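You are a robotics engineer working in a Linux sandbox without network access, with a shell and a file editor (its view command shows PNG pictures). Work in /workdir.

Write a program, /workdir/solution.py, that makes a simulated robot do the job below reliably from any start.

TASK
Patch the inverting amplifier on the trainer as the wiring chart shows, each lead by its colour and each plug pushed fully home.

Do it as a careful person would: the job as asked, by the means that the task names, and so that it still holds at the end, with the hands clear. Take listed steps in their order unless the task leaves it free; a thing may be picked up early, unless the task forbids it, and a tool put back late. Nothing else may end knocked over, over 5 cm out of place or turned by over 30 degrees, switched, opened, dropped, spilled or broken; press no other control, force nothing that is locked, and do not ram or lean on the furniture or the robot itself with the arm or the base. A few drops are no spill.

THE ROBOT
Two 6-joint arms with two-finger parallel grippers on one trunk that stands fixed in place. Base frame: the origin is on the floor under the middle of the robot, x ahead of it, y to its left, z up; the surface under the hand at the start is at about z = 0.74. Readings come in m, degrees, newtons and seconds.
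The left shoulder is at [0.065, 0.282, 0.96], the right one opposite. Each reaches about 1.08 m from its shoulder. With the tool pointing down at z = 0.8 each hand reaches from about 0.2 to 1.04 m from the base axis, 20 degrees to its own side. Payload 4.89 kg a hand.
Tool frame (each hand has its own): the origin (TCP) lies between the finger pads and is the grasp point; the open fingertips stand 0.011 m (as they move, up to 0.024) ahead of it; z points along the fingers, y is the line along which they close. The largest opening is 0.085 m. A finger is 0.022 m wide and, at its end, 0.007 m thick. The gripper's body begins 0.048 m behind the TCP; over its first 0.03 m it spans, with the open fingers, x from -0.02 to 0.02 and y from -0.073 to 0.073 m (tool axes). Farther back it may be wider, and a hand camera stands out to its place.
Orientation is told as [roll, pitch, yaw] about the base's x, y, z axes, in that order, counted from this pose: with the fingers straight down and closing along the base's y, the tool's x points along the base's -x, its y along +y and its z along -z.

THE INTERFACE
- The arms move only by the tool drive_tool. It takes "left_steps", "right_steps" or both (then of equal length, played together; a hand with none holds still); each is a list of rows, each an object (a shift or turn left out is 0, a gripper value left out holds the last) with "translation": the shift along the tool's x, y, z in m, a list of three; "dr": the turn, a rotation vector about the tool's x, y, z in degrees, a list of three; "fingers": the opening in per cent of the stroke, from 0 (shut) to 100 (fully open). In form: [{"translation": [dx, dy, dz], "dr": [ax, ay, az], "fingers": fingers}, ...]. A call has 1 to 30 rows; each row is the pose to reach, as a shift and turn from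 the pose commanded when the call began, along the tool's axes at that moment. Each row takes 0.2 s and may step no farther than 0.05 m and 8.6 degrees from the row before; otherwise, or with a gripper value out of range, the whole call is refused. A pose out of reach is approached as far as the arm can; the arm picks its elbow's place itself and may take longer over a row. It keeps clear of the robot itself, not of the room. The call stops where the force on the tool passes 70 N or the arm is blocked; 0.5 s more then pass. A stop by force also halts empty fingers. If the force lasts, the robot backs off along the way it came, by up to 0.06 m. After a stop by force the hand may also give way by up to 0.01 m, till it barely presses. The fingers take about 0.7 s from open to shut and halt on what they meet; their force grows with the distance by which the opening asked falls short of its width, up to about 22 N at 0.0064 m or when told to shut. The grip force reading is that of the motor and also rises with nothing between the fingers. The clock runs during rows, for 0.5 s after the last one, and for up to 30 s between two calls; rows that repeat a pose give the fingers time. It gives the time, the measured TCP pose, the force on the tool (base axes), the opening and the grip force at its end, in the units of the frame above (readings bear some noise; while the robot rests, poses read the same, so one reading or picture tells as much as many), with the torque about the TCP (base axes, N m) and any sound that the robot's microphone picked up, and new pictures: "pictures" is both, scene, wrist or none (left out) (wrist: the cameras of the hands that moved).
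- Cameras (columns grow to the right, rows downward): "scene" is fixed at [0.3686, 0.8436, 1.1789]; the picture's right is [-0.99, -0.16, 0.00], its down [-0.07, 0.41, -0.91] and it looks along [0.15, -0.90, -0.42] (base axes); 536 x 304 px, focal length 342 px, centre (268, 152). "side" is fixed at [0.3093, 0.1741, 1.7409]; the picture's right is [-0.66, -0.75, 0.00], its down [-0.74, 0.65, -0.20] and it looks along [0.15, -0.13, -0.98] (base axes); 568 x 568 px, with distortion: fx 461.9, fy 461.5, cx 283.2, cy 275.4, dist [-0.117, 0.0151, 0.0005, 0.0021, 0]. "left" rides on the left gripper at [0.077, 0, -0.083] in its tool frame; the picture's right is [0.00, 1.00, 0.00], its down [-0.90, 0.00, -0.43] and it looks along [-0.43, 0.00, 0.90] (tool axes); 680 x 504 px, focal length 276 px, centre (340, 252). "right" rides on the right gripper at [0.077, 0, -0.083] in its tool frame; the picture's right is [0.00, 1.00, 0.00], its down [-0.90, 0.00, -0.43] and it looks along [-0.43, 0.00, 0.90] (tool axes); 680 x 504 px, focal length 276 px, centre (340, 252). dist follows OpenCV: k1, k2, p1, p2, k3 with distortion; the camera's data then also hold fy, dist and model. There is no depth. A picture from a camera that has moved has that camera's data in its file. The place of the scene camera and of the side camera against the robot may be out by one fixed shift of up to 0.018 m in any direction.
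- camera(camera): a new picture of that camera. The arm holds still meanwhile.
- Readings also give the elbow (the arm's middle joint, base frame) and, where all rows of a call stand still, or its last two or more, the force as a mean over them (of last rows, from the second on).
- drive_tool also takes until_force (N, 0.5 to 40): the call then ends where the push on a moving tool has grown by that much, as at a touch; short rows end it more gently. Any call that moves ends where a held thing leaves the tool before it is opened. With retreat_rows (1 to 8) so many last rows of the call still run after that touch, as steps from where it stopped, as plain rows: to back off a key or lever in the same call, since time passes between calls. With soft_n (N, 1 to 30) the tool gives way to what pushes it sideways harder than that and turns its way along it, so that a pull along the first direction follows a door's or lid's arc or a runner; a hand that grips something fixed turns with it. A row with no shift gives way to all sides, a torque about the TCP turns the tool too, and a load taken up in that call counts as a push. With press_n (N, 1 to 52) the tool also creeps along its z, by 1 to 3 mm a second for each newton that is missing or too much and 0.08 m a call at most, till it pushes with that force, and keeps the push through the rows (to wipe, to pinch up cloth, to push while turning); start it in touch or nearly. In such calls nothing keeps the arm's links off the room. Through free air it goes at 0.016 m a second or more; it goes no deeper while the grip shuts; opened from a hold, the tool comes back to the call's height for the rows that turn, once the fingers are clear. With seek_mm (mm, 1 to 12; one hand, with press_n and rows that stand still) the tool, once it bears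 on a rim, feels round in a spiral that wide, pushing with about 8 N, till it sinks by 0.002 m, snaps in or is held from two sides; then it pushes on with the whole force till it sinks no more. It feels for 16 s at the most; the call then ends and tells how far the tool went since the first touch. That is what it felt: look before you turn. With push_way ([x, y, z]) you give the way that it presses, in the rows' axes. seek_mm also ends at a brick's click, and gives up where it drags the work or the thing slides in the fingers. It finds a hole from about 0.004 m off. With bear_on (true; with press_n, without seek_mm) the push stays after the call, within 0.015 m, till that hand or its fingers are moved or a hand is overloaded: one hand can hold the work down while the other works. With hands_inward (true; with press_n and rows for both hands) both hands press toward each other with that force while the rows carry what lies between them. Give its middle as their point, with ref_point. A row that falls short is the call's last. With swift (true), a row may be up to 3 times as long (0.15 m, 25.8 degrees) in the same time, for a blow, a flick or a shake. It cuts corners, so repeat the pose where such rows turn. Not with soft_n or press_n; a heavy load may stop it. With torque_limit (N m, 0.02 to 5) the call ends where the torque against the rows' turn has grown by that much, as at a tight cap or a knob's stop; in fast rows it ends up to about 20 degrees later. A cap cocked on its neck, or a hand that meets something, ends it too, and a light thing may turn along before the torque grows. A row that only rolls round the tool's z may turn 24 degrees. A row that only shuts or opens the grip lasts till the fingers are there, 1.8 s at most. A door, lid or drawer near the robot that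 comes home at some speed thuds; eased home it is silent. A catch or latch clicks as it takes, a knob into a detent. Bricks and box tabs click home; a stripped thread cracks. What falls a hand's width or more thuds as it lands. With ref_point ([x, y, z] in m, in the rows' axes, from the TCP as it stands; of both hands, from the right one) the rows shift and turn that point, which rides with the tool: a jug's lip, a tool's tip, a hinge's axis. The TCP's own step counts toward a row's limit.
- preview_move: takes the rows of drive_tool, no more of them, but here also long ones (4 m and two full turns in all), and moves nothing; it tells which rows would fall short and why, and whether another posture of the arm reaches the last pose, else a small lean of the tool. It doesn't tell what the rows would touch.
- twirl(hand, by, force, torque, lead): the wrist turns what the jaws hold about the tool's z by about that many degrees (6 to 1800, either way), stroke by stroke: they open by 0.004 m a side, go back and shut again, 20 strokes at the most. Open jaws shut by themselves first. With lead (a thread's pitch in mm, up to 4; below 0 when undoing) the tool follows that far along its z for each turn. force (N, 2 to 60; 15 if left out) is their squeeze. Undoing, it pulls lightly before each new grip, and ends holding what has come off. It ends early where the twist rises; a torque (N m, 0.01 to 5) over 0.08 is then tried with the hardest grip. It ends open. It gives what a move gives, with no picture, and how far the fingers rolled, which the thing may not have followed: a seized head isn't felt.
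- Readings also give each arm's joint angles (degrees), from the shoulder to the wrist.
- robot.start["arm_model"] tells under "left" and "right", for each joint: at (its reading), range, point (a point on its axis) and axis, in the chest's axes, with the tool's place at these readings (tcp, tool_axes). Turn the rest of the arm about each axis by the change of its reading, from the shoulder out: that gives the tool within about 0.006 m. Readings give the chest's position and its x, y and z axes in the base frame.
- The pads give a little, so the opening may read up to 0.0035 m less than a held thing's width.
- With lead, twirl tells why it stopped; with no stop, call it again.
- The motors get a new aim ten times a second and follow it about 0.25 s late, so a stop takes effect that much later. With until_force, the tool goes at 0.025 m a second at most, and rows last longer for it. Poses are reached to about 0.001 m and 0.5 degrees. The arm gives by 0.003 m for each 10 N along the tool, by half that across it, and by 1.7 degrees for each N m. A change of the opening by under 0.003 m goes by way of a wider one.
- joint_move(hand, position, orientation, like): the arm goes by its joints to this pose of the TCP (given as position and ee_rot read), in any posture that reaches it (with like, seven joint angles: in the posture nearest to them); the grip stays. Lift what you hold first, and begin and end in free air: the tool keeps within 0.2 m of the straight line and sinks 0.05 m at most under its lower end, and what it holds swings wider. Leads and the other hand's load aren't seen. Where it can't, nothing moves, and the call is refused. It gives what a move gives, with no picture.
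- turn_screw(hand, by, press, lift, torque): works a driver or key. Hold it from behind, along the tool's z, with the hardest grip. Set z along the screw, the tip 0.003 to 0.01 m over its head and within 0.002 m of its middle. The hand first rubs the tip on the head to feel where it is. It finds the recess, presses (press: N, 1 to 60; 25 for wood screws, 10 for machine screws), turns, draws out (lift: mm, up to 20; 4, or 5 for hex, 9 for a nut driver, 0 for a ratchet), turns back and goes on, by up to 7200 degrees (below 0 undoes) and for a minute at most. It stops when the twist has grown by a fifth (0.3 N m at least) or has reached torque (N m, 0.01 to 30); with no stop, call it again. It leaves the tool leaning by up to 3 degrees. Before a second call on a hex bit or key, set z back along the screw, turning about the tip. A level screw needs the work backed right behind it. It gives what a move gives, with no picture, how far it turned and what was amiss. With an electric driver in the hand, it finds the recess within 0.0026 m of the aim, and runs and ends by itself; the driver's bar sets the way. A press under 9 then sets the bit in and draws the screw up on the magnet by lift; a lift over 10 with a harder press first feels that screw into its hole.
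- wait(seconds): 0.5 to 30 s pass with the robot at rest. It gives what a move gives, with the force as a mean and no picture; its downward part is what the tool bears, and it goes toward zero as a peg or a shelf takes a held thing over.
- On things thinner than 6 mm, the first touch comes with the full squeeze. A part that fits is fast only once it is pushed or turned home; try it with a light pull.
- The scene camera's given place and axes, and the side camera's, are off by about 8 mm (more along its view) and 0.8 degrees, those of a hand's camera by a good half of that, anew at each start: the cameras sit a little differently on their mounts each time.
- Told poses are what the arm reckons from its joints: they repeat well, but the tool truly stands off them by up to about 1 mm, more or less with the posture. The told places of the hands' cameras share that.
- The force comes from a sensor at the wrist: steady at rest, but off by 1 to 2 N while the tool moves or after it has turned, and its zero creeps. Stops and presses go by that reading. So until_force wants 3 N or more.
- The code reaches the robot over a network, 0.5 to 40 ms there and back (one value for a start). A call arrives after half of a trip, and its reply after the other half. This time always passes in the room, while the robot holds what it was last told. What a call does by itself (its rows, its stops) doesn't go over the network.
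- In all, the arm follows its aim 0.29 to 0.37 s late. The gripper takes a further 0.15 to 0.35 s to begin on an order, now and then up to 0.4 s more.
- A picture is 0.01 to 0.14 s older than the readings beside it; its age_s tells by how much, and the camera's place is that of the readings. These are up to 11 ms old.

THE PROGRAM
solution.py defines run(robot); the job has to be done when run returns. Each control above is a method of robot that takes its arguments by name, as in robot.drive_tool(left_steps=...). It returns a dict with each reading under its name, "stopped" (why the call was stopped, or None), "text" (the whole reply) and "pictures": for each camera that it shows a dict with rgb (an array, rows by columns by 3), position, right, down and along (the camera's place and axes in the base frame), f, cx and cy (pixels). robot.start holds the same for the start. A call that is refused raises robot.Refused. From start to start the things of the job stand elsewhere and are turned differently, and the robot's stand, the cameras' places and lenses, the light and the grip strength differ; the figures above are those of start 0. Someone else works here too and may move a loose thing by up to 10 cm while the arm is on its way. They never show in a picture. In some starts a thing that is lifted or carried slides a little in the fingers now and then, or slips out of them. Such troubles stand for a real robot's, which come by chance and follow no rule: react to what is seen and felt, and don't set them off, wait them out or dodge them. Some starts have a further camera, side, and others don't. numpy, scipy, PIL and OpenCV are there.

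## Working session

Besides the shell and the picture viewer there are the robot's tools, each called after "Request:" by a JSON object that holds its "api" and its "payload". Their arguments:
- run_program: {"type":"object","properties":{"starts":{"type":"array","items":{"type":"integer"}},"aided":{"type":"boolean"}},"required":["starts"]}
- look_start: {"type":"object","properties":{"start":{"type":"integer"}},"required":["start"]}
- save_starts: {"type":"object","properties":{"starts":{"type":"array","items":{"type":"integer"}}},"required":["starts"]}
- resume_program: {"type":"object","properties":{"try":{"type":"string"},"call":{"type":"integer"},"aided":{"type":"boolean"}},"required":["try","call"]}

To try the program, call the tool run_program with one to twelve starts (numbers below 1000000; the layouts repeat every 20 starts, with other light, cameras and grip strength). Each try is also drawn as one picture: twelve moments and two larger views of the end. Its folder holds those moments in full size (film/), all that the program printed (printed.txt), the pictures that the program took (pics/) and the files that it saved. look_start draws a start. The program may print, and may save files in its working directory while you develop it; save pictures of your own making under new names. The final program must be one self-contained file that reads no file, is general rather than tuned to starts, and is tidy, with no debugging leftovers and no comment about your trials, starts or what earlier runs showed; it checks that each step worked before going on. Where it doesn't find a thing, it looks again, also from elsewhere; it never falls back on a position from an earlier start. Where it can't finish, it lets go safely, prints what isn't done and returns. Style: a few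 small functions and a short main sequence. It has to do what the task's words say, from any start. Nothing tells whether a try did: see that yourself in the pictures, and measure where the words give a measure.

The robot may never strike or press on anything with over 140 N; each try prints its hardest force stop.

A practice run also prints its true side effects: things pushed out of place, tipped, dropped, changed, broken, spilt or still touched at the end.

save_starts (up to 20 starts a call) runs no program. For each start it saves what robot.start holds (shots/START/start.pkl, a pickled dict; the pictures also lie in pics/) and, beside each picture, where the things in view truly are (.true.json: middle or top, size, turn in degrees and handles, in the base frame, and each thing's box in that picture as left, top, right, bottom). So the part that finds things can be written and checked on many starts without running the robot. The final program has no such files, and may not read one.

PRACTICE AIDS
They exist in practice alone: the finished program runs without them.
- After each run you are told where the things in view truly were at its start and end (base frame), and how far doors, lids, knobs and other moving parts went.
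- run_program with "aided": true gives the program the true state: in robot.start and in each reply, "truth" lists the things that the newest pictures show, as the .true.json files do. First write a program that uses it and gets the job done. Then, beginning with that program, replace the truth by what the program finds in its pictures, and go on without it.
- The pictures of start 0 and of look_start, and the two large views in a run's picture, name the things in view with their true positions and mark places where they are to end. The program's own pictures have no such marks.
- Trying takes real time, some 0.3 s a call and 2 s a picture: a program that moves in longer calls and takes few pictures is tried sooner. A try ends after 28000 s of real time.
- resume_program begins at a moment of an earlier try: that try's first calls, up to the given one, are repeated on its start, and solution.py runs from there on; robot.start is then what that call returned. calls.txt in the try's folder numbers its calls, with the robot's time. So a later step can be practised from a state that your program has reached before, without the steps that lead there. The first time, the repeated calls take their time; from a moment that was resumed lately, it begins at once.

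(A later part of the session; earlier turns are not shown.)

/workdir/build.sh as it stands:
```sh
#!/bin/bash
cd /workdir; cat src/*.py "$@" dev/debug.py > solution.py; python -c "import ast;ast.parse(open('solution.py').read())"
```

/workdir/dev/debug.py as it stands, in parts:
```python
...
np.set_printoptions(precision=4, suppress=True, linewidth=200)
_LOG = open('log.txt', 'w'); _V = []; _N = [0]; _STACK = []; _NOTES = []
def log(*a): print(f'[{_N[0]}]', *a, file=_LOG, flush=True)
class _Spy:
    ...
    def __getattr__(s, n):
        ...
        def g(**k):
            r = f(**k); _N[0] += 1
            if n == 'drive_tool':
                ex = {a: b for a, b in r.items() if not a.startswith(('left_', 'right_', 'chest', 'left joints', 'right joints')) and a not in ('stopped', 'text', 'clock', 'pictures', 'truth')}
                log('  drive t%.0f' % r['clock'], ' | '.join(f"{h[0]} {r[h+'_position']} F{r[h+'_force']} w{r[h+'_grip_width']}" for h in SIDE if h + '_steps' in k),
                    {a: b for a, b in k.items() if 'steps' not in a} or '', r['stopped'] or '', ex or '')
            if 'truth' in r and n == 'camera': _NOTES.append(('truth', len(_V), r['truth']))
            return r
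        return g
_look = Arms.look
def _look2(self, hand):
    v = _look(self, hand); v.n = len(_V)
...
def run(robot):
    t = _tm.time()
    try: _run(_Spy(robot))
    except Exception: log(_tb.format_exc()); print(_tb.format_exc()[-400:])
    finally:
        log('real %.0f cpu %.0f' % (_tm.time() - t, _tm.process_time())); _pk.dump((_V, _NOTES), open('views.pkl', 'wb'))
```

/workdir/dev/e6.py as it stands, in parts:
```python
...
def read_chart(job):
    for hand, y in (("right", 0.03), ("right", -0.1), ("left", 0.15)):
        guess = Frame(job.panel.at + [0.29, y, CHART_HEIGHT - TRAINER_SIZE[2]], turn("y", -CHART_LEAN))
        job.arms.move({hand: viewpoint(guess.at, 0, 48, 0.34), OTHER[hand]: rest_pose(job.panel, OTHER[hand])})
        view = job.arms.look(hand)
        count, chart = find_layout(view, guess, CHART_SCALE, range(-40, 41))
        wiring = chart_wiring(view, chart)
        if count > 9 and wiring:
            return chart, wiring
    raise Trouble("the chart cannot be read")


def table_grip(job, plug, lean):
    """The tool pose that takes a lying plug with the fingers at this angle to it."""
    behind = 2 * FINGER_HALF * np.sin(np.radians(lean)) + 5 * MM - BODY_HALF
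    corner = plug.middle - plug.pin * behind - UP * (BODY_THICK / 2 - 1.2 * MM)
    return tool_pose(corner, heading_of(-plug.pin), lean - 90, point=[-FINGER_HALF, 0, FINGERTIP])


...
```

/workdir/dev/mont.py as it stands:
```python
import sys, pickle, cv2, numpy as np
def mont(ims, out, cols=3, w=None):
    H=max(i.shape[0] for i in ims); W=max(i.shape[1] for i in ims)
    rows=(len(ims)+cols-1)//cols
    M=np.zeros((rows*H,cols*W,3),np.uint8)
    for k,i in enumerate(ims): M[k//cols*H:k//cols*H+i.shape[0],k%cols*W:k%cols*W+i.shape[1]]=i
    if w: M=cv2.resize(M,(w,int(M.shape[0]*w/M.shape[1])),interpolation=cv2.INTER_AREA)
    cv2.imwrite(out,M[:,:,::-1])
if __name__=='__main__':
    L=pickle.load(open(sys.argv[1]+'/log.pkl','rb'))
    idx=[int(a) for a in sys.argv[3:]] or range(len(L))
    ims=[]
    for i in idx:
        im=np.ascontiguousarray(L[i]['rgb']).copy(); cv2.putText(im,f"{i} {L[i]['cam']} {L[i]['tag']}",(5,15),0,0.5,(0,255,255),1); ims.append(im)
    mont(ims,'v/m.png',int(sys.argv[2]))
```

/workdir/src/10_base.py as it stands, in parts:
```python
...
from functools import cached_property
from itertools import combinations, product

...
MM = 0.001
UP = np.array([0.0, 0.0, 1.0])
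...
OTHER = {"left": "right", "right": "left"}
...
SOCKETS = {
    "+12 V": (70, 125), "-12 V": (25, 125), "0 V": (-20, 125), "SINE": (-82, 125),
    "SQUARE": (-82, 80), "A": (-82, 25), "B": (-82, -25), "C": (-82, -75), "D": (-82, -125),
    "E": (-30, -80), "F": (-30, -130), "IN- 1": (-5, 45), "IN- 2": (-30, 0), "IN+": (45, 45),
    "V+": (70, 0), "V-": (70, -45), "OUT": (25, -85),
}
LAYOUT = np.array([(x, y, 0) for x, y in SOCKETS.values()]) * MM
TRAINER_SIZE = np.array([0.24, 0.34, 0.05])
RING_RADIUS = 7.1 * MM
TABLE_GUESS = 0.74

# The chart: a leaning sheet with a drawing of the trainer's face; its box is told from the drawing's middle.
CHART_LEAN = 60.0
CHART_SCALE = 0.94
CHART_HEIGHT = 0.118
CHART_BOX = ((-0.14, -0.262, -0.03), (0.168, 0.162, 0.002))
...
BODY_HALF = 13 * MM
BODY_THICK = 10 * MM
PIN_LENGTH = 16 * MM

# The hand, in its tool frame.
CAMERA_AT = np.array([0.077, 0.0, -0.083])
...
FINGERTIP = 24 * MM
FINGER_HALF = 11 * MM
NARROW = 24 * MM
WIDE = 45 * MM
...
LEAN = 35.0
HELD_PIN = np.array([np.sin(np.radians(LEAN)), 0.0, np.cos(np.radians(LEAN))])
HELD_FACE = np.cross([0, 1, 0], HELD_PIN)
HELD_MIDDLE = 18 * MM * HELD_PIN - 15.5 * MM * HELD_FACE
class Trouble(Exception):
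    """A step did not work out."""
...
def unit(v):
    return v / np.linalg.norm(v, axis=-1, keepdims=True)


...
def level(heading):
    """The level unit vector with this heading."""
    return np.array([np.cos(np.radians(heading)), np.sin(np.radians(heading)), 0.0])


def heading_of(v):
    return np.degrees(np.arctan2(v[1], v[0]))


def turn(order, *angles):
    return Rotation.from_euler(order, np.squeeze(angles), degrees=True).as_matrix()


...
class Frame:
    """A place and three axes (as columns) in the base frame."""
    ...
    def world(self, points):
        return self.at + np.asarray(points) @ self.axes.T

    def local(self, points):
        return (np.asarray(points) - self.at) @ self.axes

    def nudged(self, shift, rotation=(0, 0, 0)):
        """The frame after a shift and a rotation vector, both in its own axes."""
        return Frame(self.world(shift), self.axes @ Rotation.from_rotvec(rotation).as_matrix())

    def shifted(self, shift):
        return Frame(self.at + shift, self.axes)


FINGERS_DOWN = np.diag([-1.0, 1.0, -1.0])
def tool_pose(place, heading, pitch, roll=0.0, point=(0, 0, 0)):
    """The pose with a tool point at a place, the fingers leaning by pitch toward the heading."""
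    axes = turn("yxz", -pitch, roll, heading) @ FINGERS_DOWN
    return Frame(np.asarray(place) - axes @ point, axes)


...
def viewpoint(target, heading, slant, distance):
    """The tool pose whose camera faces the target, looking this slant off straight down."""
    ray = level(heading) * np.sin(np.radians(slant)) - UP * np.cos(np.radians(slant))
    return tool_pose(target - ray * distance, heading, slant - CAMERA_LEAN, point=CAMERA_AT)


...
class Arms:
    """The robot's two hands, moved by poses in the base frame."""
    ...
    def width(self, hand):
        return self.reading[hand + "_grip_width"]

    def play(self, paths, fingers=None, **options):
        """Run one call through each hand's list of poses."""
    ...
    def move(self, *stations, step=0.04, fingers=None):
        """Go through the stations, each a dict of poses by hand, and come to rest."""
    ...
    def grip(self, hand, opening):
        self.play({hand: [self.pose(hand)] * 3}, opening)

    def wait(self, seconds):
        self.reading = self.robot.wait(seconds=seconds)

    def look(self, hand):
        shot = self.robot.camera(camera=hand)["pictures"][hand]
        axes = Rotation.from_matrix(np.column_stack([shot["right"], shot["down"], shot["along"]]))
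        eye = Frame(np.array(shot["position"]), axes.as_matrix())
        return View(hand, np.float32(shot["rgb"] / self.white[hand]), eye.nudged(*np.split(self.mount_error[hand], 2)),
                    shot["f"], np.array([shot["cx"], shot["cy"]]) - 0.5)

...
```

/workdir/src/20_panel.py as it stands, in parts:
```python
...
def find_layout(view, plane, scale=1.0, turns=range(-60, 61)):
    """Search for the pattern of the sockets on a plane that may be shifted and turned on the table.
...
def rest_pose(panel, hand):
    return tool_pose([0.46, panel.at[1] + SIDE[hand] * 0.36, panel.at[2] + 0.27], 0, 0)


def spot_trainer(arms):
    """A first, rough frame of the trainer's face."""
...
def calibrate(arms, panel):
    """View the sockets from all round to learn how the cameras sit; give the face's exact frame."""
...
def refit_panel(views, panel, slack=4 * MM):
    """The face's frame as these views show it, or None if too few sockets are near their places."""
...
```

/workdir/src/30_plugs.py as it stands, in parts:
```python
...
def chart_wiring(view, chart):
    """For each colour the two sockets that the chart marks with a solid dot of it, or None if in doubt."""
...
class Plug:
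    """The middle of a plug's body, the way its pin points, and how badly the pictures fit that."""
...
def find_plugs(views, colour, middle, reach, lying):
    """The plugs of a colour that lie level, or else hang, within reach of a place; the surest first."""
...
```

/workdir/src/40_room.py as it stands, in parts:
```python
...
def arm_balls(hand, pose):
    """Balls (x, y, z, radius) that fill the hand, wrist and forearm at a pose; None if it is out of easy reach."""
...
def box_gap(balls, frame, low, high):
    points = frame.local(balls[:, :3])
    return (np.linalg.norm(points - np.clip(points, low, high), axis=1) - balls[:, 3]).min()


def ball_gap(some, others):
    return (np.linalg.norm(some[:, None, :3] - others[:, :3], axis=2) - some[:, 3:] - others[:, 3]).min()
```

View /workdir/v/m.png

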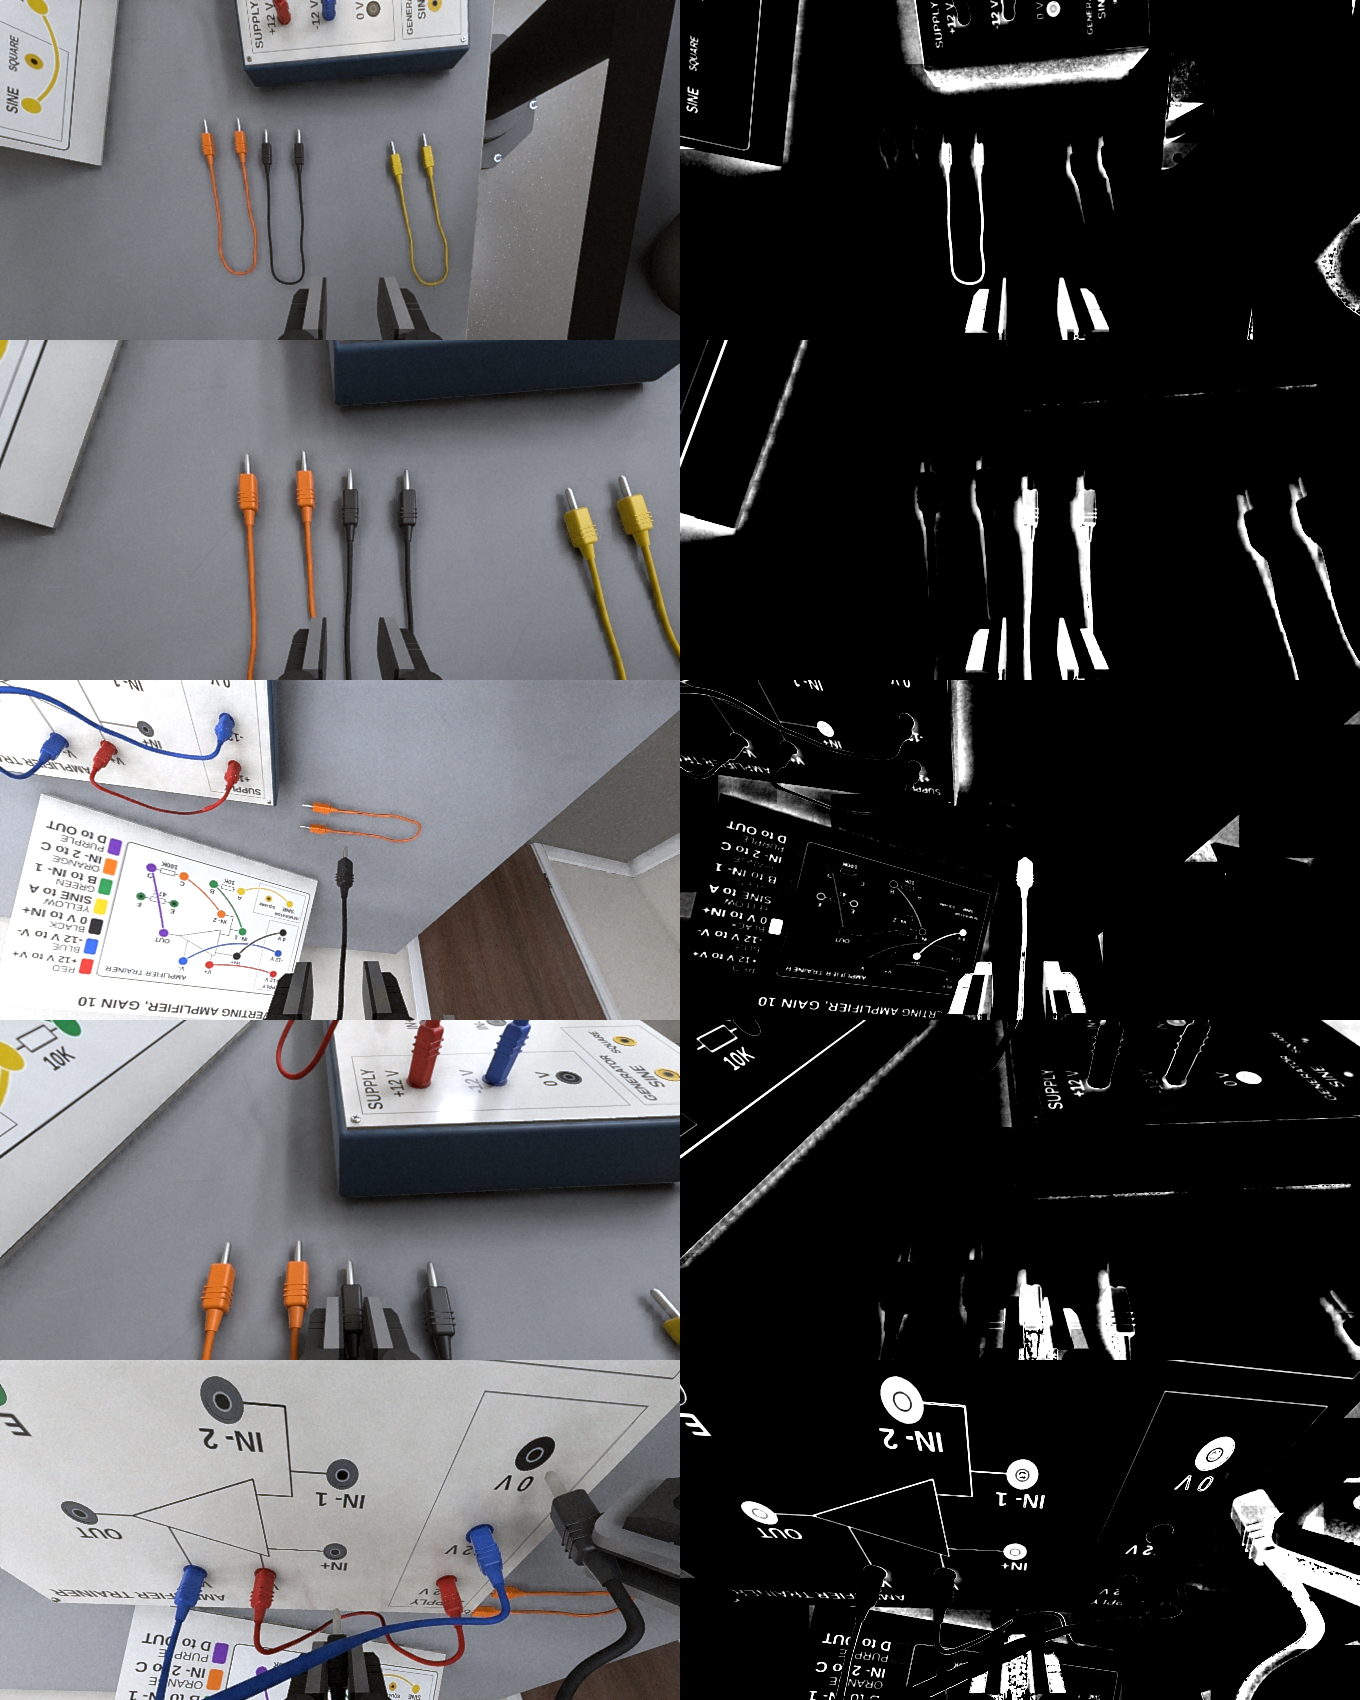

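```bash
cd /workdir; cat > src/50_job.py <<'E'
# ---------------------------------------------------------------- the state of the job

class Job:
    """What is known of the bench, and how far the work has come."""

    def __init__(self, arms):
        self.arms = arms
        self.panel = calibrate(arms, spot_trainer(arms))
        self.table = self.panel.at[2] - TRAINER_SIZE[2]
        self.chart, self.wiring = read_chart(arms, self.panel)
        self.held = {}
        self.seated = {}
        self.patched = []

    def socket(self, name):
        return self.panel.world(SOCKET_AT[name])

    def room(self, hand, pose):
        """How far an arm keeps from the bench and what stands on it; far below zero if it can't reach."""
        balls = arm_balls(hand, pose)
        if balls is None:
            return -1.0
        half = TRAINER_SIZE * [0.5, 0.5, 0]
        gaps = [(balls[6:, 2] - balls[6:, 3]).min() - self.table + 0.01,
                box_gap(balls, self.panel, -half - UP, half),
                box_gap(balls, self.chart, *CHART_BOX) - 0.015,
                box_gap(balls, Frame(np.zeros(3), np.eye(3)), *STAND_BOX)]
        posts = [(*(self.socket(name) + UP * height), 0.006)
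                 for colour in self.patched for name in self.wiring[colour] for height in (0.01, 0.03, 0.045)]
        return min(gaps + [ball_gap(balls, np.array(posts))] if posts else gaps)


def read_chart(arms, panel):
    """The chart's frame, and the two sockets that it gives for each colour."""
    for hand, y in (("right", 0.03), ("right", -0.1), ("left", 0.15)):
        guess = Frame(panel.at + [0.29, y, CHART_HEIGHT - TRAINER_SIZE[2]], turn("y", -CHART_LEAN))
        arms.move({hand: viewpoint(guess.at, 0, 48, 0.34), OTHER[hand]: rest_pose(panel, OTHER[hand])})
        view = arms.look(hand)
        count, chart = find_layout(view, guess, CHART_SCALE, range(-40, 41))
        wiring = chart_wiring(view, chart)
        if count > 9 and wiring:
            return chart, wiring
    raise Trouble("the chart cannot be read")


def span_frame(ends):
    """The frame between two sockets: y toward the left one, x away from the robot, where the slack is laid."""
    right, left = sorted(ends, key=lambda place: place[1])
    return Frame((left + right) / 2, turn("z", heading_of(left - right) - 90))


def patching_order(wiring):
    """The chart's order, but a lead waits while its slack would cover a socket that is still needed."""
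    waiting, order = list(wiring), []

    def covered(colour):
        span = span_frame([SOCKET_AT[name] for name in wiring[colour]])
        x, y, _ = span.local([SOCKET_AT[name] for other in waiting for name in wiring[other]]).T
        return np.sum((x > 0.01) & (x < 0.12) & (abs(y) < 0.07))

    while waiting:
        order.append(min(waiting, key=covered))
        waiting.remove(order[-1])
    return order


# ---------------------------------------------------------------- getting hold of both plugs

def table_grip(plug, lean):
    """The tool pose that takes a lying plug with the fingers at this angle to it."""
    behind = 2 * FINGER_HALF * np.sin(np.radians(lean)) + 5 * MM - BODY_HALF
    corner = plug.middle - plug.pin * behind - UP * (BODY_THICK / 2 - 1.2 * MM)
    return tool_pose(corner, heading_of(-plug.pin), lean - 90, point=[-FINGER_HALF, 0, FINGERTIP])


def close_on(job, hand, plug):
    arms = job.arms
    arms.grip(hand, 0)
    if not 8 * MM < arms.width(hand) < 15 * MM:
        raise Trouble("the fingers missed the plug")
    pose = arms.pose(hand)
    job.held[hand] = Plug(pose.local(plug.middle) * [1, 0, 1], unit(plug.pin @ pose.axes * [1, 0, 1]), plug.doubt)


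def survey(job, colour):
    arms = job.arms
    height = BODY_THICK / 2 - TRAINER_SIZE[2]
    spots = {hand: job.panel.at + [0, side * 0.28, height] for hand, side in SIDE.items()}
    arms.move({hand: viewpoint(spots[hand], side * 90, -5, 0.36) for hand, side in SIDE.items()}, fingers=NARROW)
    plugs = [plug for hand in SIDE
             for plug in find_plugs([arms.look(hand)], colour, spots[hand], np.array([0.35, 0.2, 0]), True)]
    return sorted(plugs, key=lambda plug: plug.doubt)[:2]


def pick_up(job, colour):
    arms = job.arms

    def merit(option):
        hand, plug, lean = option
        pose = table_grip(plug, lean)
        room = min(job.room(hand, pose.shifted(UP * height)) for height in (0, 0.1, 0.25))
        return min(room, 0.02) - 1e-4 * lean + 0.03 * SIDE[hand] * plug.middle[1]

    hand, plug, lean = max(product(SIDE, survey(job, colour), LEANS), key=merit)
    log('pick', hand, lean, merit((hand, plug, lean)))
    arms.move({OTHER[hand]: rest_pose(job.panel, OTHER[hand])})
    pose = table_grip(plug, lean)
    arms.move({hand: pose.shifted(UP * 0.2)}, {hand: pose.shifted(UP * 0.07 - plug.pin * 0.04)})
    plugs = find_plugs([arms.look(hand)], colour, plug.middle, np.array([0.012, 0.012, 0]), True)
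    if not plugs:
        raise Trouble("the plug is no longer where it was")
    plug = plugs[0]
    pose = table_grip(plug, lean)
    arms.move({hand: pose.shifted(UP * 0.04)}, {hand: pose.shifted(UP * 0.015)})
    arms.play({hand: [pose] * 2}, until_force=6)
    close_on(job, hand, replace(plug, doubt=plug.doubt + (lean != LEAN)))
    arms.move({hand: pose.shifted(UP * 0.04)}, {hand: pose.shifted(UP * 0.25 - plug.pin * 0.04)}, step=0.02)


def upright(held, place, heading):
    """The tool pose that stands a held plug upright with its tip at a place."""
    return tool_pose(place, heading, np.degrees(np.arctan2(held.pin[0], held.pin[2])), point=held.tip)


def facing(hand):
    return -SIDE[hand] * 80


def meeting_pose(spot, hand, height, back):
    return tool_pose(spot + UP * height - level(facing(hand)) * back, facing(hand), LEAN, point=HELD_MIDDLE)


def meeting_spot(job, near):
    """A place over the free table beside the trainer where either hand can take a plug from the other."""
    side = np.sign(near[1] - job.panel.at[1])
    ideal = job.panel.at + [0.03, side * 0.30, 0.19 - TRAINER_SIZE[2]]

    def merit(spot):
        poses = [(hand, meeting_pose(spot, hand, height, back))
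                 for hand in SIDE for height, back in ((0, -0.04), (0.14, 0.07), (0.3, 0.04))]
        return 10 * min(0.02, *(job.room(*pose) for pose in poses)) - np.linalg.norm(spot - ideal)

    return max((ideal + [x, y, 0] for x, y in product(np.arange(-0.15, 0.16, 0.03), repeat=2)), key=merit)


def hang_out(job, hand, spot):
    arms = job.arms
    other = OTHER[hand]
    high = meeting_pose(spot, hand, HANG, 0.04)
    if other in job.held:
        arms.move({each: meeting_pose(spot, each, HANG / 2, 0.07) for each in SIDE},
                  {hand: high, other: meeting_pose(spot, other, 0.015, 0.01)}, step=0.025)
        arms.look(other)
        arms.grip(other, WIDE)
        del job.held[other]
        arms.move({other: meeting_pose(spot, other, 0.04, 0.08)}, step=0.02)
    else:
        pose = arms.pose(hand)
        arms.move({hand: Frame((pose.at + high.at) / 2 + UP * 0.04, pose.axes)}, {hand: high}, step=0.02)


def take_hanging(job, hand, colour, spot):
    arms = job.arms
    views = []
    for heading in (5, 60):
        arms.move({hand: viewpoint(spot, -SIDE[hand] * heading, 42, 0.27)}, fingers=NARROW)
        if not views:
            arms.wait(2)
        views.append(arms.look(hand))
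    plugs = find_plugs(views, colour, spot, np.array([0.06, 0.06, 0.06]), False)
    if not plugs:
        raise Trouble("no plug is seen hanging")
    plug = plugs[0]
    across = unit(np.cross(level(facing(hand)), plug.pin))
    axes = np.column_stack([plug.pin, across, np.cross(across, plug.pin)]) @ np.array([HELD_PIN, [0, 1, 0], HELD_FACE])
    pose = Frame(plug.middle - axes @ HELD_MIDDLE, axes)
    arms.move({hand: pose.nudged(HELD_FACE * 0.04)}, fingers=WIDE)
    arms.look(hand)
    arms.move({hand: pose}, step=0.015)
    close_on(job, hand, replace(plug, doubt=0))
    arms.look(hand)


def note_losses(job):
    job.held = {hand: plug for hand, plug in job.held.items() if job.arms.width(hand) > 2 * MM}


def take_both_plugs(job, colour):
    if not job.held:
        pick_up(job, colour)
    spot = meeting_spot(job, job.arms.pose(next(iter(job.held))).at)
    while len(job.held) < 2 or any(plug.doubt > 0.12 for plug in job.held.values()):
        holder = min(job.held, key=lambda hand: job.held[hand].doubt)
        hang_out(job, holder, spot)
        take_hanging(job, OTHER[holder], colour, spot)


# ---------------------------------------------------------------- plugging in

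def plan_sockets(job, colour):
    """For each hand its socket and its heading there: toward the other plug and somewhat toward the slack."""
    right, left = sorted(job.wiring[colour], key=lambda name: SOCKET_AT[name][1])
    names = {"left": left, "right": right}
    slack = heading_of(job.socket(left) - job.socket(right)) - 90
    options = {hand: [] for hand in SIDE}
    for hand, offset in product(SIDE, range(-10, 91, 10)):
        heading = slack - SIDE[hand] * (90 - offset)
        pose = upright(job.held[hand], job.socket(names[hand]) - UP * PIN_LENGTH, heading)
        room = min(job.room(hand, pose), job.room(hand, pose.shifted(UP * 0.15)))
        if room > -0.01:
            merit = min(room, 0.02) - 4e-6 * (offset - 35) ** 2
            options[hand].append((merit, heading, arm_balls(hand, pose)))
    pairs = [(a, b) for a, b in product(*options.values()) if ball_gap(a[2], b[2]) > 0.015]
    if not pairs:
        raise Trouble("the hands have no room at the sockets")
    best = max(pairs, key=lambda pair: pair[0][0] + pair[1][0])
    log('merits', best[0][0], best[1][0], 'slack', slack)
    return {hand: (names[hand], option[1]) for hand, option in zip(SIDE, best)}


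def over_socket(job, plan, hand, height):
    name, heading = plan[hand]
    return upright(job.held[hand], job.socket(name) + UP * height, heading)


def carry_over(job, plan):
    """Bring the plugs over their sockets, tipping them on the way so that the slack falls away from the hands."""
    arms = job.arms
    span = span_frame([job.socket(name) for name, _ in plan.values()]).shifted(UP * 0.18)
    high = {hand: over_socket(job, plan, hand, 0.15) for hand in SIDE}
    middle = sum(arms.pose(hand).at for hand in SIDE) / 2
    tip = Rotation.from_rotvec(span.axes[:, 1] * 35, degrees=True).as_matrix()
    tipped = {hand: Frame(middle + tip @ (pose.at - span.at), tip @ pose.axes) for hand, pose in high.items()}
    apart = {hand: pose.shifted(UP * 0.7 * (arms.pose(hand).at - pose.at)) for hand, pose in tipped.items()}
    arms.move(apart, tipped, step=0.025)
    arms.look('left')
    arms.move({hand: pose.shifted(UP * 0.03) for hand, pose in high.items()}, high, step=0.025)
    arms.look('left'); arms.look('right')
    arms.move({hand: over_socket(job, plan, hand, 0.025) for hand in SIDE}, step=0.015)


def insert(job, plan, hand):
    arms = job.arms
    panel = refit_panel([arms.look(each) for each in SIDE], job.panel)
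    log('refit', (panel.at - job.panel.at) * 1000)
    job.panel = panel
    pose = over_socket(job, plan, hand, 0.003)
    arms.move({hand: pose}, step=0.01)
    arms.look(hand)
    arms.play({hand: [arms.pose(hand)] * 2}, press_n=24, seek_mm=5, push_way=(-UP @ pose.axes).tolist())
    log('tip', (arms.pose(hand).world(job.held[hand].tip) - job.socket(plan[hand][0])) * 1000)
    if "snap" not in arms.reading.get("heard", ""):
        raise RuntimeError('no snap')


def withdraw(job):
    arms = job.arms
    arms.play({hand: [arms.pose(hand)] * 3 for hand in SIDE}, NARROW)
    job.held = {}
    arms.play({hand: [arms.pose(hand).nudged([0, 0, -back]) for back in np.arange(0.01, 0.181, 0.01)] for hand in SIDE}, until_force=4)
    if arms.reading['stopped']:
        arms.look('left'); arms.look('right')
        raise RuntimeError('snag')
    arms.move({hand: arms.pose(hand).shifted(UP * 0.05) for hand in SIDE})


def patch(job, colour):
    for attempt in range(4):
        try:
            take_both_plugs(job, colour)
            plan = plan_sockets(job, colour)
            carry_over(job, plan)
            for hand in SIDE:
                insert(job, plan, hand)
            withdraw(job)
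            job.patched.append(colour)
            return
        except Trouble as trouble:
            print(colour, trouble)
            note_losses(job)
    raise RuntimeError('gave up')


def run(robot):
    job = Job(Arms(robot))
    _JOB.append(job)
    for colour in patching_order(job.wiring):
        patch(job, colour)
        overview(job)
E
python - <<'E'
import re
p='src/10_base.py'; s=open(p).read()
s=s.replace("from itertools import combinations, product","from itertools import product")
s=s.replace("TRAINER_SIZE = np","SOCKET_AT = dict(zip(SOCKETS, LAYOUT))\nTRAINER_SIZE = np")
s=s.replace("TABLE_GUESS = 0.74\n","TABLE_GUESS = 0.74\nSTAND_BOX = ((-1, -0.6, 0), (0.17, 0.6, 0.81))\n")
s=s.replace("PIN_LENGTH = 16 * MM\n","PIN_LENGTH = 16 * MM\nHANG = 0.27\n")
open(p,'w').write(s)
p='dev/debug.py'; s=open(p).read()
s=s.replace("_NOTES = []\n","_NOTES = []; _JOB = []\n",1)
s=s.replace("""            if 'truth' in r and n == 'camera': _NOTES.append(('truth', len(_V), r['truth']))
""","""            if 'truth' in r and n == 'camera': _NOTES.append(('truth', len(_V), r['truth']))
            if 'truth' in r and _JOB: _inhand(r)
""")
s=s.replace("{a: b for a, b in k.items() if 'steps' not in a} or '', r['stopped'] or '', ex or '')","{a: b for a, b in k.items() if 'steps' not in a and a != 'push_way'} or '', (r['stopped'] or '').replace('; the commanded pose is now the measured one', ''), {a: b for a, b in ex.items() if not a.startswith('stopped')} or '')")
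s=s.replace("_look = Arms.look\n","""_LAST = {}
def _inhand(r):
    job = _JOB[0]
    for h, held in job.held.items():
        rd = r if h + '_position' in r else job.arms.reading
        pose = Frame(np.array(rd[h + '_position']), turn('xyz', *rd[h + '_ee_rot']) @ FINGERS_DOWN)
        T = r['truth'] if isinstance(r['truth'], list) else [t for v in r['truth'].values() for t in v]
        c = [pose.local(np.array(t['middle'])) - held.middle - held.pin * 0.003 for t in T if 'plug' in t['name'] and 'middle' in t]
        c = [x for x in c if np.linalg.norm(x) < 0.03]
        if c:
            d = min(c, key=np.linalg.norm) * 1000
            d = np.array([d @ held.pin, d[1], d @ np.cross([0, 1, 0], held.pin)])
            if h not in _LAST or _LAST[h][0] is not held or np.linalg.norm(_LAST[h][1] - d) > 1.8:
                log('  INHAND', h, 'new' if h not in _LAST or _LAST[h][0] is not held else 'CHANGE', 'ax/lat/face', np.round(d, 1)); _LAST[h] = (held, d)
def overview(job):
    job.arms.move({'left': viewpoint(job.panel.at, 0, 15, 0.34), 'right': rest_pose(job.panel, 'right')})
    _STACK.append('done'); job.arms.look('left'); _STACK.pop()
_look = Arms.look
""",1)
open(p,'w').write(s)
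E
cat > dev/opt.py <<'E'

LEANS = (35, 55, 70, 90)
TRACE = ['read_chart','patching_order','find_plugs','pick_up','hang_out','take_hanging','plan_sockets','insert','carry_over','withdraw','meeting_spot','patch','calibrate']
E
./build.sh dev/opt.py; python - <<'E'
import pickle
V,N=pickle.load(open('/workdir/runs/008_start20/views.pkl','rb'))
t=[n for n in N if n[0]=='truth'][22]; print(type(t[2]), str(t[2])[:900])
E
```

```text
<class 'list'> [{'name': 'red patch lead', 'centre': [0.504, -0.2, 1.131], 'corners': [[0.48, -0.221, 1.243], [0.48, -0.221, 1.243], [0.52, -0.204, 1.136], [0.5, -0.191, 0.978]], 'top_z': 1.26}, {'name': 'red patch plug', 'centre': [0.48, -0.221, 1.219], 'size': [0.01, 0.011, 0.052], 'yaw': 60.0, 'tilt': 1, 'foot_top_z': [1.193, 1.245]}, {'name': 'red patch plug', 'centre': [0.499, -0.192, 0.954], 'size': [0.01, 0.011, 0.052], 'yaw': -118.0, 'tilt': 2, 'foot_top_z': [0.928, 0.98]}, {'name': 'blue patch lead', 'centre': [0.471, 0.384, 0.742], 'corners': [[0.449, 0.446, 0.742], [0.46, 0.305, 0.745], [0.5, 0.31, 0.745], [0.478, 0.45, 0.742]], 'top_z': 0.745}, {'name': 'blue patch plug', 'centre': [0.463, 0.282, 0.745], 'size': [0.01, 0.011, 0.052], 'yaw': 107.0, 'tilt': 90, 'foot_top_z': [0.74, 0.75]}, {'name': 'blue patch plug', 'centre': [0.503, 0.286, 0.745], 'size': [0.01, 0.011, 0.052], 'yaw': 92.0, 
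```

```bash
cd /workdir; sed -i "s/t\['middle'\]/t['centre']/; s/'middle' in t\]/'centre' in t]/" dev/debug.py; ./build.sh dev/opt.py
```

```text
(no output)
```

Request:
{"api": "run_program", "payload": {"starts": [20,1,5], "aided": true}}

```text
start 20: the program ran to its end; ended at 96 s after 62 calls; force stops 0; side effects: none; picture: runs/009_start20/film.png
truly, at the start (base frame, m): red patch lead middle [0.659, -0.286, 0.742]; red patch plug middle [0.651, -0.183, 0.745], turned 87.0 degrees; red patch plug middle [0.691, -0.188, 0.745], turned 85.0 degrees; blue patch lead middle [0.471, 0.384, 0.742]; blue patch plug middle [0.463, 0.282, 0.745], turned 107.0 degrees; blue patch plug middle [0.503, 0.286, 0.745], turned 92.0 degrees; black patch lead middle [0.564, 0.396, 0.742]; black patch plug middle [0.544, 0.295, 0.745], turned 79.0 degrees; black patch plug middle [0.584, 0.295, 0.745], turned 98.0 degrees; yellow patch lead middle [0.38, 0.401, 0.742]; yellow patch plug middle [0.385, 0.298, 0.745], turned 113.0 degrees; yellow patch plug middle [0.424, 0.308, 0.745], turned 98.0 degrees; green patch lead middle [0.536, -0.281, 0.742]; green patch plug middle [0.495, -0.187, 0.745], turned 93.0 degrees; green patch plug middle [0.534, -0.178, 0.745], turned 110.0 degrees; orange patch lead middle [0.63, 0.384, 0.742]
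truly, at the end (base frame, m): red patch lead middle [0.659, -0.286, 0.742]; red patch plug middle [0.651, -0.183, 0.745], turned 87.0 degrees; red patch plug middle [0.691, -0.188, 0.745], turned 85.0 degrees; blue patch lead middle [0.471, 0.384, 0.742]; blue patch plug middle [0.463, 0.282, 0.745], turned 107.0 degrees; blue patch plug middle [0.503, 0.286, 0.745], turned 92.0 degrees; black patch lead middle [0.564, 0.396, 0.742]; black patch plug middle [0.544, 0.295, 0.745], turned 79.0 degrees; black patch plug middle [0.584, 0.295, 0.745], turned 98.0 degrees; yellow patch lead middle [0.38, 0.401, 0.742]; yellow patch plug middle [0.385, 0.298, 0.745], turned 113.0 degrees; yellow patch plug middle [0.424, 0.308, 0.745], turned 98.0 degrees; green patch lead middle [0.536, -0.281, 0.742]; green patch plug middle [0.495, -0.187, 0.745], turned 93.0 degrees; green patch plug middle [0.534, -0.178, 0.745], turned 110.0 degrees; orange patch lead middle [0.63, 0.384, 0.742]
red the plug is no longer where it was
red the plug is no longer where it was
red the plug is no longer where it was
red the plug is no longer where it was
 "solution.py", line 899, in run
    try: _run(_Spy(robot))
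         ~~~~^^^^^^^^^^^^^
  File "solution.py", line 821, in run
    patch(job, colour)
    ~~~~~^^^^^^^^^^^^^
  File "solution.py", line 886, in g
    r = f(*a, **k); log('<', name, _short(r), 'cpu%.1f' % (_tm.process_time() - t)); return r
  File "solution.py", line 814, in patch
    raise RuntimeError('gave up')
RuntimeError: gave up

start 1: the program ran to its end; ended at 99 s after 62 calls; force stops 0; side effects: none; picture: runs/009_start1/film.png
truly, at the start (base frame, m): red patch lead middle [0.61, -0.15, 0.742]; red patch plug middle [0.638, -0.051, 0.745], turned 67.0 degrees; red patch plug middle [0.674, -0.069, 0.745], turned 65.0 degrees; blue patch lead middle [0.439, 0.466, 0.742]; blue patch plug middle [0.414, 0.366, 0.745], turned 97.0 degrees; blue patch plug middle [0.454, 0.364, 0.745], turned 82.0 degrees; black patch lead middle [0.555, 0.494, 0.742]; black patch plug middle [0.5, 0.407, 0.745], turned 59.0 degrees; black patch plug middle [0.538, 0.393, 0.745], turned 77.0 degrees; yellow patch lead middle [0.387, 0.521, 0.742]; yellow patch plug middle [0.325, 0.439, 0.745], turned 73.0 degrees; yellow patch plug middle [0.361, 0.422, 0.745], turned 58.0 degrees; green patch lead middle [0.433, -0.204, 0.742]; green patch plug middle [0.435, -0.103, 0.745], turned 65.0 degrees; green patch plug middle [0.474, -0.109, 0.745], turned 90.0 degrees; orange patch lead middle [0.617, 0.474, 0.742]
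truly, at the end (base frame, m): red patch lead middle [0.61, -0.15, 0.742]; red patch plug middle [0.638, -0.051, 0.745], turned 67.0 degrees; red patch plug middle [0.674, -0.069, 0.745], turned 65.0 degrees; blue patch lead middle [0.439, 0.466, 0.742]; blue patch plug middle [0.414, 0.366, 0.745], turned 97.0 degrees; blue patch plug middle [0.454, 0.364, 0.745], turned 82.0 degrees; black patch lead middle [0.555, 0.494, 0.742]; black patch plug middle [0.5, 0.407, 0.745], turned 59.0 degrees; black patch plug middle [0.538, 0.393, 0.745], turned 77.0 degrees; yellow patch lead middle [0.387, 0.521, 0.742]; yellow patch plug middle [0.325, 0.439, 0.745], turned 73.0 degrees; yellow patch plug middle [0.361, 0.422, 0.745], turned 58.0 degrees; green patch lead middle [0.433, -0.204, 0.742]; green patch plug middle [0.435, -0.103, 0.745], turned 65.0 degrees; green patch plug middle [0.474, -0.109, 0.745], turned 90.0 degrees; orange patch lead middle [0.617, 0.474, 0.742]
red the plug is no longer where it was
red the plug is no longer where it was
red the plug is no longer where it was
red the plug is no longer where it was
 "solution.py", line 899, in run
    try: _run(_Spy(robot))
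         ~~~~^^^^^^^^^^^^^
  File "solution.py", line 821, in run
    patch(job, colour)
    ~~~~~^^^^^^^^^^^^^
  File "solution.py", line 886, in g
    r = f(*a, **k); log('<', name, _short(r), 'cpu%.1f' % (_tm.process_time() - t)); return r
  File "solution.py", line 814, in patch
    raise RuntimeError('gave up')
RuntimeError: gave up

start 5: the program ran to its end; ended at 99 s after 62 calls; force stops 0; side effects: none; picture: runs/009_start5/film.png
truly, at the start (base frame, m): red patch lead middle [0.64, -0.324, 0.742]; red patch plug middle [0.622, -0.223, 0.745], turned 92.0 degrees; red patch plug middle [0.662, -0.224, 0.745], turned 91.0 degrees; blue patch lead middle [0.483, 0.352, 0.744]; blue patch plug middle [0.499, 0.253, 0.745], turned -165.0 degrees; blue patch plug middle [0.537, 0.261, 0.745], turned 149.0 degrees; black patch lead middle [0.609, 0.389, 0.742]; black patch plug middle [0.586, 0.288, 0.745], turned 78.0 degrees; black patch plug middle [0.626, 0.287, 0.745], turned 96.0 degrees; yellow patch lead middle [0.425, 0.369, 0.743]; yellow patch plug middle [0.391, 0.27, 0.745], turned 98.0 degrees; yellow patch plug middle [0.427, 0.27, 0.745], turned -101.0 degrees; green patch lead middle [0.583, -0.306, 0.742]; green patch plug middle [0.548, -0.209, 0.745], turned 89.0 degrees; green patch plug middle [0.588, -0.203, 0.745], turned 106.0 degrees; orange patch lead middle [0.675, 0.399, 0.742]
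truly, at the end (base frame, m): red patch lead middle [0.64, -0.324, 0.742]; red patch plug middle [0.622, -0.223, 0.745], turned 92.0 degrees; red patch plug middle [0.662, -0.224, 0.745], turned 91.0 degrees; blue patch lead middle [0.483, 0.352, 0.744]; blue patch plug middle [0.499, 0.253, 0.745], turned -165.0 degrees; blue patch plug middle [0.537, 0.261, 0.745], turned 149.0 degrees; black patch lead middle [0.609, 0.389, 0.742]; black patch plug middle [0.586, 0.288, 0.745], turned 78.0 degrees; black patch plug middle [0.626, 0.287, 0.745], turned 96.0 degrees; yellow patch lead middle [0.425, 0.369, 0.743]; yellow patch plug middle [0.391, 0.27, 0.745], turned 98.0 degrees; yellow patch plug middle [0.427, 0.27, 0.745], turned -101.0 degrees; green patch lead middle [0.583, -0.306, 0.742]; green patch plug middle [0.548, -0.209, 0.745], turned 89.0 degrees; green patch plug middle [0.588, -0.203, 0.745], turned 106.0 degrees; orange patch lead middle [0.675, 0.399, 0.742]
red the plug is no longer where it was
red the plug is no longer where it was
red the plug is no longer where it was
red the plug is no longer where it was
 "solution.py", line 899, in run
    try: _run(_Spy(robot))
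         ~~~~^^^^^^^^^^^^^
  File "solution.py", line 821, in run
    patch(job, colour)
    ~~~~~^^^^^^^^^^^^^
  File "solution.py", line 886, in g
    r = f(*a, **k); log('<', name, _short(r), 'cpu%.1f' % (_tm.process_time() - t)); return r
  File "solution.py", line 814, in patch
    raise RuntimeError('gave up')
RuntimeError: gave up
```

```bash
cd /workdir; python - <<'E'
p='src/50_job.py'; s=open(p).read()
s=s.replace("""    pose = table_grip(plug, lean)
    arms.move({hand: pose.shifted(UP * 0.2)}, {hand: pose.shifted(UP * 0.07 - plug.pin * 0.04)})
""","""    pose = viewpoint(plug.middle, heading_of(-plug.pin), max(lean - 80, -20), 0.2)
    arms.move({hand: pose.shifted(UP * 0.13)}, {hand: pose})
""")
open(p,'w').write(s)
E
sed -i 's/print(_tb.format_exc()\[-400:\])/print(_tb.format_exc().splitlines()[-1])/' dev/debug.py; ./build.sh dev/opt.py
```

```text
(no output)
```

Request:
{"api": "run_program", "payload": {"starts": [20], "aided": true}}

```text
start 20: the program ran to its end; ended at 305 s after 173 calls; force stops 0; side effects: tr black lead b is still touched; picture: runs/010_start20/film.png
truly, at the start (base frame, m): red patch lead middle [0.659, -0.286, 0.742]; red patch plug middle [0.651, -0.183, 0.745], turned 87.0 degrees; red patch plug middle [0.691, -0.188, 0.745], turned 85.0 degrees; blue patch lead middle [0.471, 0.384, 0.742]; blue patch plug middle [0.463, 0.282, 0.745], turned 107.0 degrees; blue patch plug middle [0.503, 0.286, 0.745], turned 92.0 degrees; black patch lead middle [0.564, 0.396, 0.742]; black patch plug middle [0.544, 0.295, 0.745], turned 79.0 degrees; black patch plug middle [0.584, 0.295, 0.745], turned 98.0 degrees; yellow patch lead middle [0.38, 0.401, 0.742]; yellow patch plug middle [0.385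, 0.298, 0.745], turned 113.0 degrees; yellow patch plug middle [0.424, 0.308, 0.745], turned 98.0 degrees; green patch lead middle [0.536, -0.281, 0.742]; green patch plug middle [0.495, -0.187, 0.745], turned 93.0 degrees; green patch plug middle [0.534, -0.178, 0.745], turned 110.0 degrees; orange patch lead middle [0.63, 0.384, 0.742]
truly, at the end (base frame, m): red patch lead middle [0.545, 0.121, 0.888]; red patch plug middle [0.551, 0.174, 0.8], turned -99.0 degrees; red patch plug middle [0.562, 0.05, 0.8], turned 65.0 degrees; blue patch lead middle [0.518, 0.074, 0.872]; blue patch plug middle [0.566, 0.005, 0.8], turned -52.0 degrees; blue patch plug middle [0.506, 0.17, 0.8], turned 140.0 degrees; black patch lead middle [0.538, 0.325, 1.11]; black patch plug middle [0.529, 0.332, 0.943], turned 39.0 degrees; black patch plug middle [0.516, 0.305, 1.198], turned -101.0 degrees; yellow patch lead middle [0.38, 0.401, 0.742]; yellow patch plug middle [0.385, 0.298, 0.745], turned 113.0 degrees; yellow patch plug middle [0.424, 0.308, 0.745], turned 98.0 degrees; green patch lead middle [0.536, -0.281, 0.742]; green patch plug middle [0.495, -0.187, 0.745], turned 93.0 degrees; green patch plug middle [0.534, -0.178, 0.745], turned 110.0 degrees; orange patch lead middle [0.63, 0.384, 0.742]
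black no plug is seen hanging
black no plug is seen hanging
black no plug is seen hanging
black no plug is seen hanging
RuntimeError: gave up
```

```bash
cd /workdir; R=010_start20; grep -E "INHAND|pick |merits|tip|refit|< find|< plan|< patching|!|pic " runs/$R/log.txt | sed -n '19,200p' | cut -c1-150 | sed 's/  */ /g' | tr '\n' ';' | sed 's/\[[0-9]*\] //g'
```

```text
< patching_order [red, blue, black, purple, orange, green, yellow] cpu0.0;pic 18 left;< find_plugs cpu0.1;pic 19 right;< find_plugs [P([ 0.6516 -0.1875 0.7449] [0.135 0.991 0. ] d0.05), P([ 0.6913 -0.1925 0.7449] [0.137 0.991 0. ] d0.05)] cpu0.4;pick right 35 0.02227383176353596;pic 20 right;< find_plugs [P([ 0.6912 -0.1917 0.7449] [0.125 0.992 0. ] d0.03)] cpu0.2;INHAND right new ax/lat/face [0.9 0.7 0.1];pic 21 left;pic 22 left;< find_plugs [P([ 0.5359 -0.2615 0.9356] [ 0.03 -0.038 -0.999] d0.08)] cpu0.2;pic 23 left;INHAND left new ax/lat/face [ 0.6 0.2 -0.3];pic 24 left;merits 0.0199 0.0199 slack 5.203072644836141;< plan_sockets {left: [+12 V, -54.8], right: [V+, 65.2]} cpu0.0;pic 25 left;pic 26 left;pic 27 right;pic 28 left;pic 29 right;refit [-0.3014 0.0862 0.1917];pic 30 left;INHAND left CHANGE ax/lat/face [-1.3 0.1 -0.1];tip [ 1.5626 -2.6703 -17.3228];pic 31 left;pic 32 right;refit [ 0.0912 -0.0717 -0.0166];pic 33 right;tip [ 0.4338 1.3328 -15.5994];pic 34 left;pic 35 left;< find_plugs [P([0.5031 0.2898 0.7451] [ 0.121 -0.993 0. ] d0.04), P([0.4632 0.2853 0.7451] [ 0.11 -0.994 0. ] d0.04)] cpu0.4;pic 36 right;< find_plugs cpu0.0;pick left 35 0.02519373240908474;pic 37 left;< find_plugs [P([0.5027 0.2893 0.7451] [ 0.113 -0.994 0. ] d0.03)] cpu0.2;INHAND left new ax/lat/face [ 0.6 -0.5 0.4];pic 38 right;pic 39 right;< find_plugs [P([0.5353 0.3494 0.9344] [ 0.007 0.023 -1. ] d0.06)] cpu0.2;pic 40 right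;INHAND right new ax/lat/face [ 1.4 -0.7 -0.8];pic 41 right;merits 0.0199 0.0199 slack 19.995576334795757;< plan_sockets {left: [-12 V, -40], right: [V-, 80]} cpu0.0;pic 42 left;pic 43 left;pic 44 right;pic 45 left;pic 46 right;refit [ 0.1486 0.0621 -0.0165];pic 47 left;tip [ 1.0297 -1.277 -16.0111];pic 48 left;pic 49 right;refit [-0.1427 -0.0357 -0.0099];pic 50 right;INHAND right CHANGE ax/lat/face [-1.9 -0.1 0.5];tip [ 0.4632 4.3722 -17.645 ];pic 51 left;pic 52 left;< find_plugs [P([0.5858 0.2995 0.7451] [ 0.004 -1. 0. ] d0.06), P([0.5463 0.2999 0.7451] [ 0.014 -1. 0. ] d0.12), P([0.8229 0.3126 0;pic 53 right;< find_plugs [P([ 0.3011 -0.1919 0.7451] [ 0.99 -0.143 0. ] d0.22)] cpu0.4;pick left 35 0.025498020704438466;pic 54 left;< find_plugs [P([0.5474 0.3042 0.7451] [ 0.032 -0.999 0. ] d0.24)] cpu0.2;INHAND left new ax/lat/face [ 5.6 -0.2 0.1];pic 55 right;pic 56 right;< find_plugs [P([0.5241 0.3454 0.9274] [ 0.03 0.039 -0.999] d0.09)] cpu0.4;pic 57 right;INHAND right new ax/lat/face [-0.6 0.2 -0.5];pic 58 right;pic 59 left;INHAND left CHANGE ax/lat/face [ -3.8 5.1 -16.3];pic 60 left;pic 61 left;< find_plugs cpu0.3;! take_hanging Trouble('no plug is seen hanging');pic 62 left;pic 63 left;< find_plugs cpu0.3;! take_hanging Trouble('no plug is seen hanging');pic 64 left;pic 65 left;< find_plugs cpu0.1;! take_hanging Trouble('no plug is seen hanging');pic 66 left;pic 67 left;< find_plugs cpu0.1;! take_hanging Trouble('no plug is seen hanging');! patch RuntimeError('gave up');
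```

```bash
cd /workdir; python dev/tools.py 010_start20 3 25 26 28 34 42 51 59 60 61; python -c "
import cv2; m=cv2.imread('v/m.png'); cv2.imwrite('v/m.png',cv2.resize(m,None,fx=.75,fy=.75,interpolation=cv2.INTER_AREA))"; grep -A3 -E "pic 50 " runs/010_start20/log.txt | cut -c1-400
```

```text
[118]   pic 50 right
[119]   drive t200 r [0.563, -0.0119, 0.8167] F[-1.3, 0.7, 1.8] w0.0147 {'press_n': 24, 'seek_mm': 5} stopped in row 2 (right hand): it sank and bears again, or is held from two sides {'the right tool went since the first touch': [-0.0002, -0.0016, -0.0201], 'heard': 'snap'}
[119]   INHAND right CHANGE ax/lat/face [-1.9 -0.1  0.5]
[119] tip [  0.4632   4.3722 -17.645 ]
```

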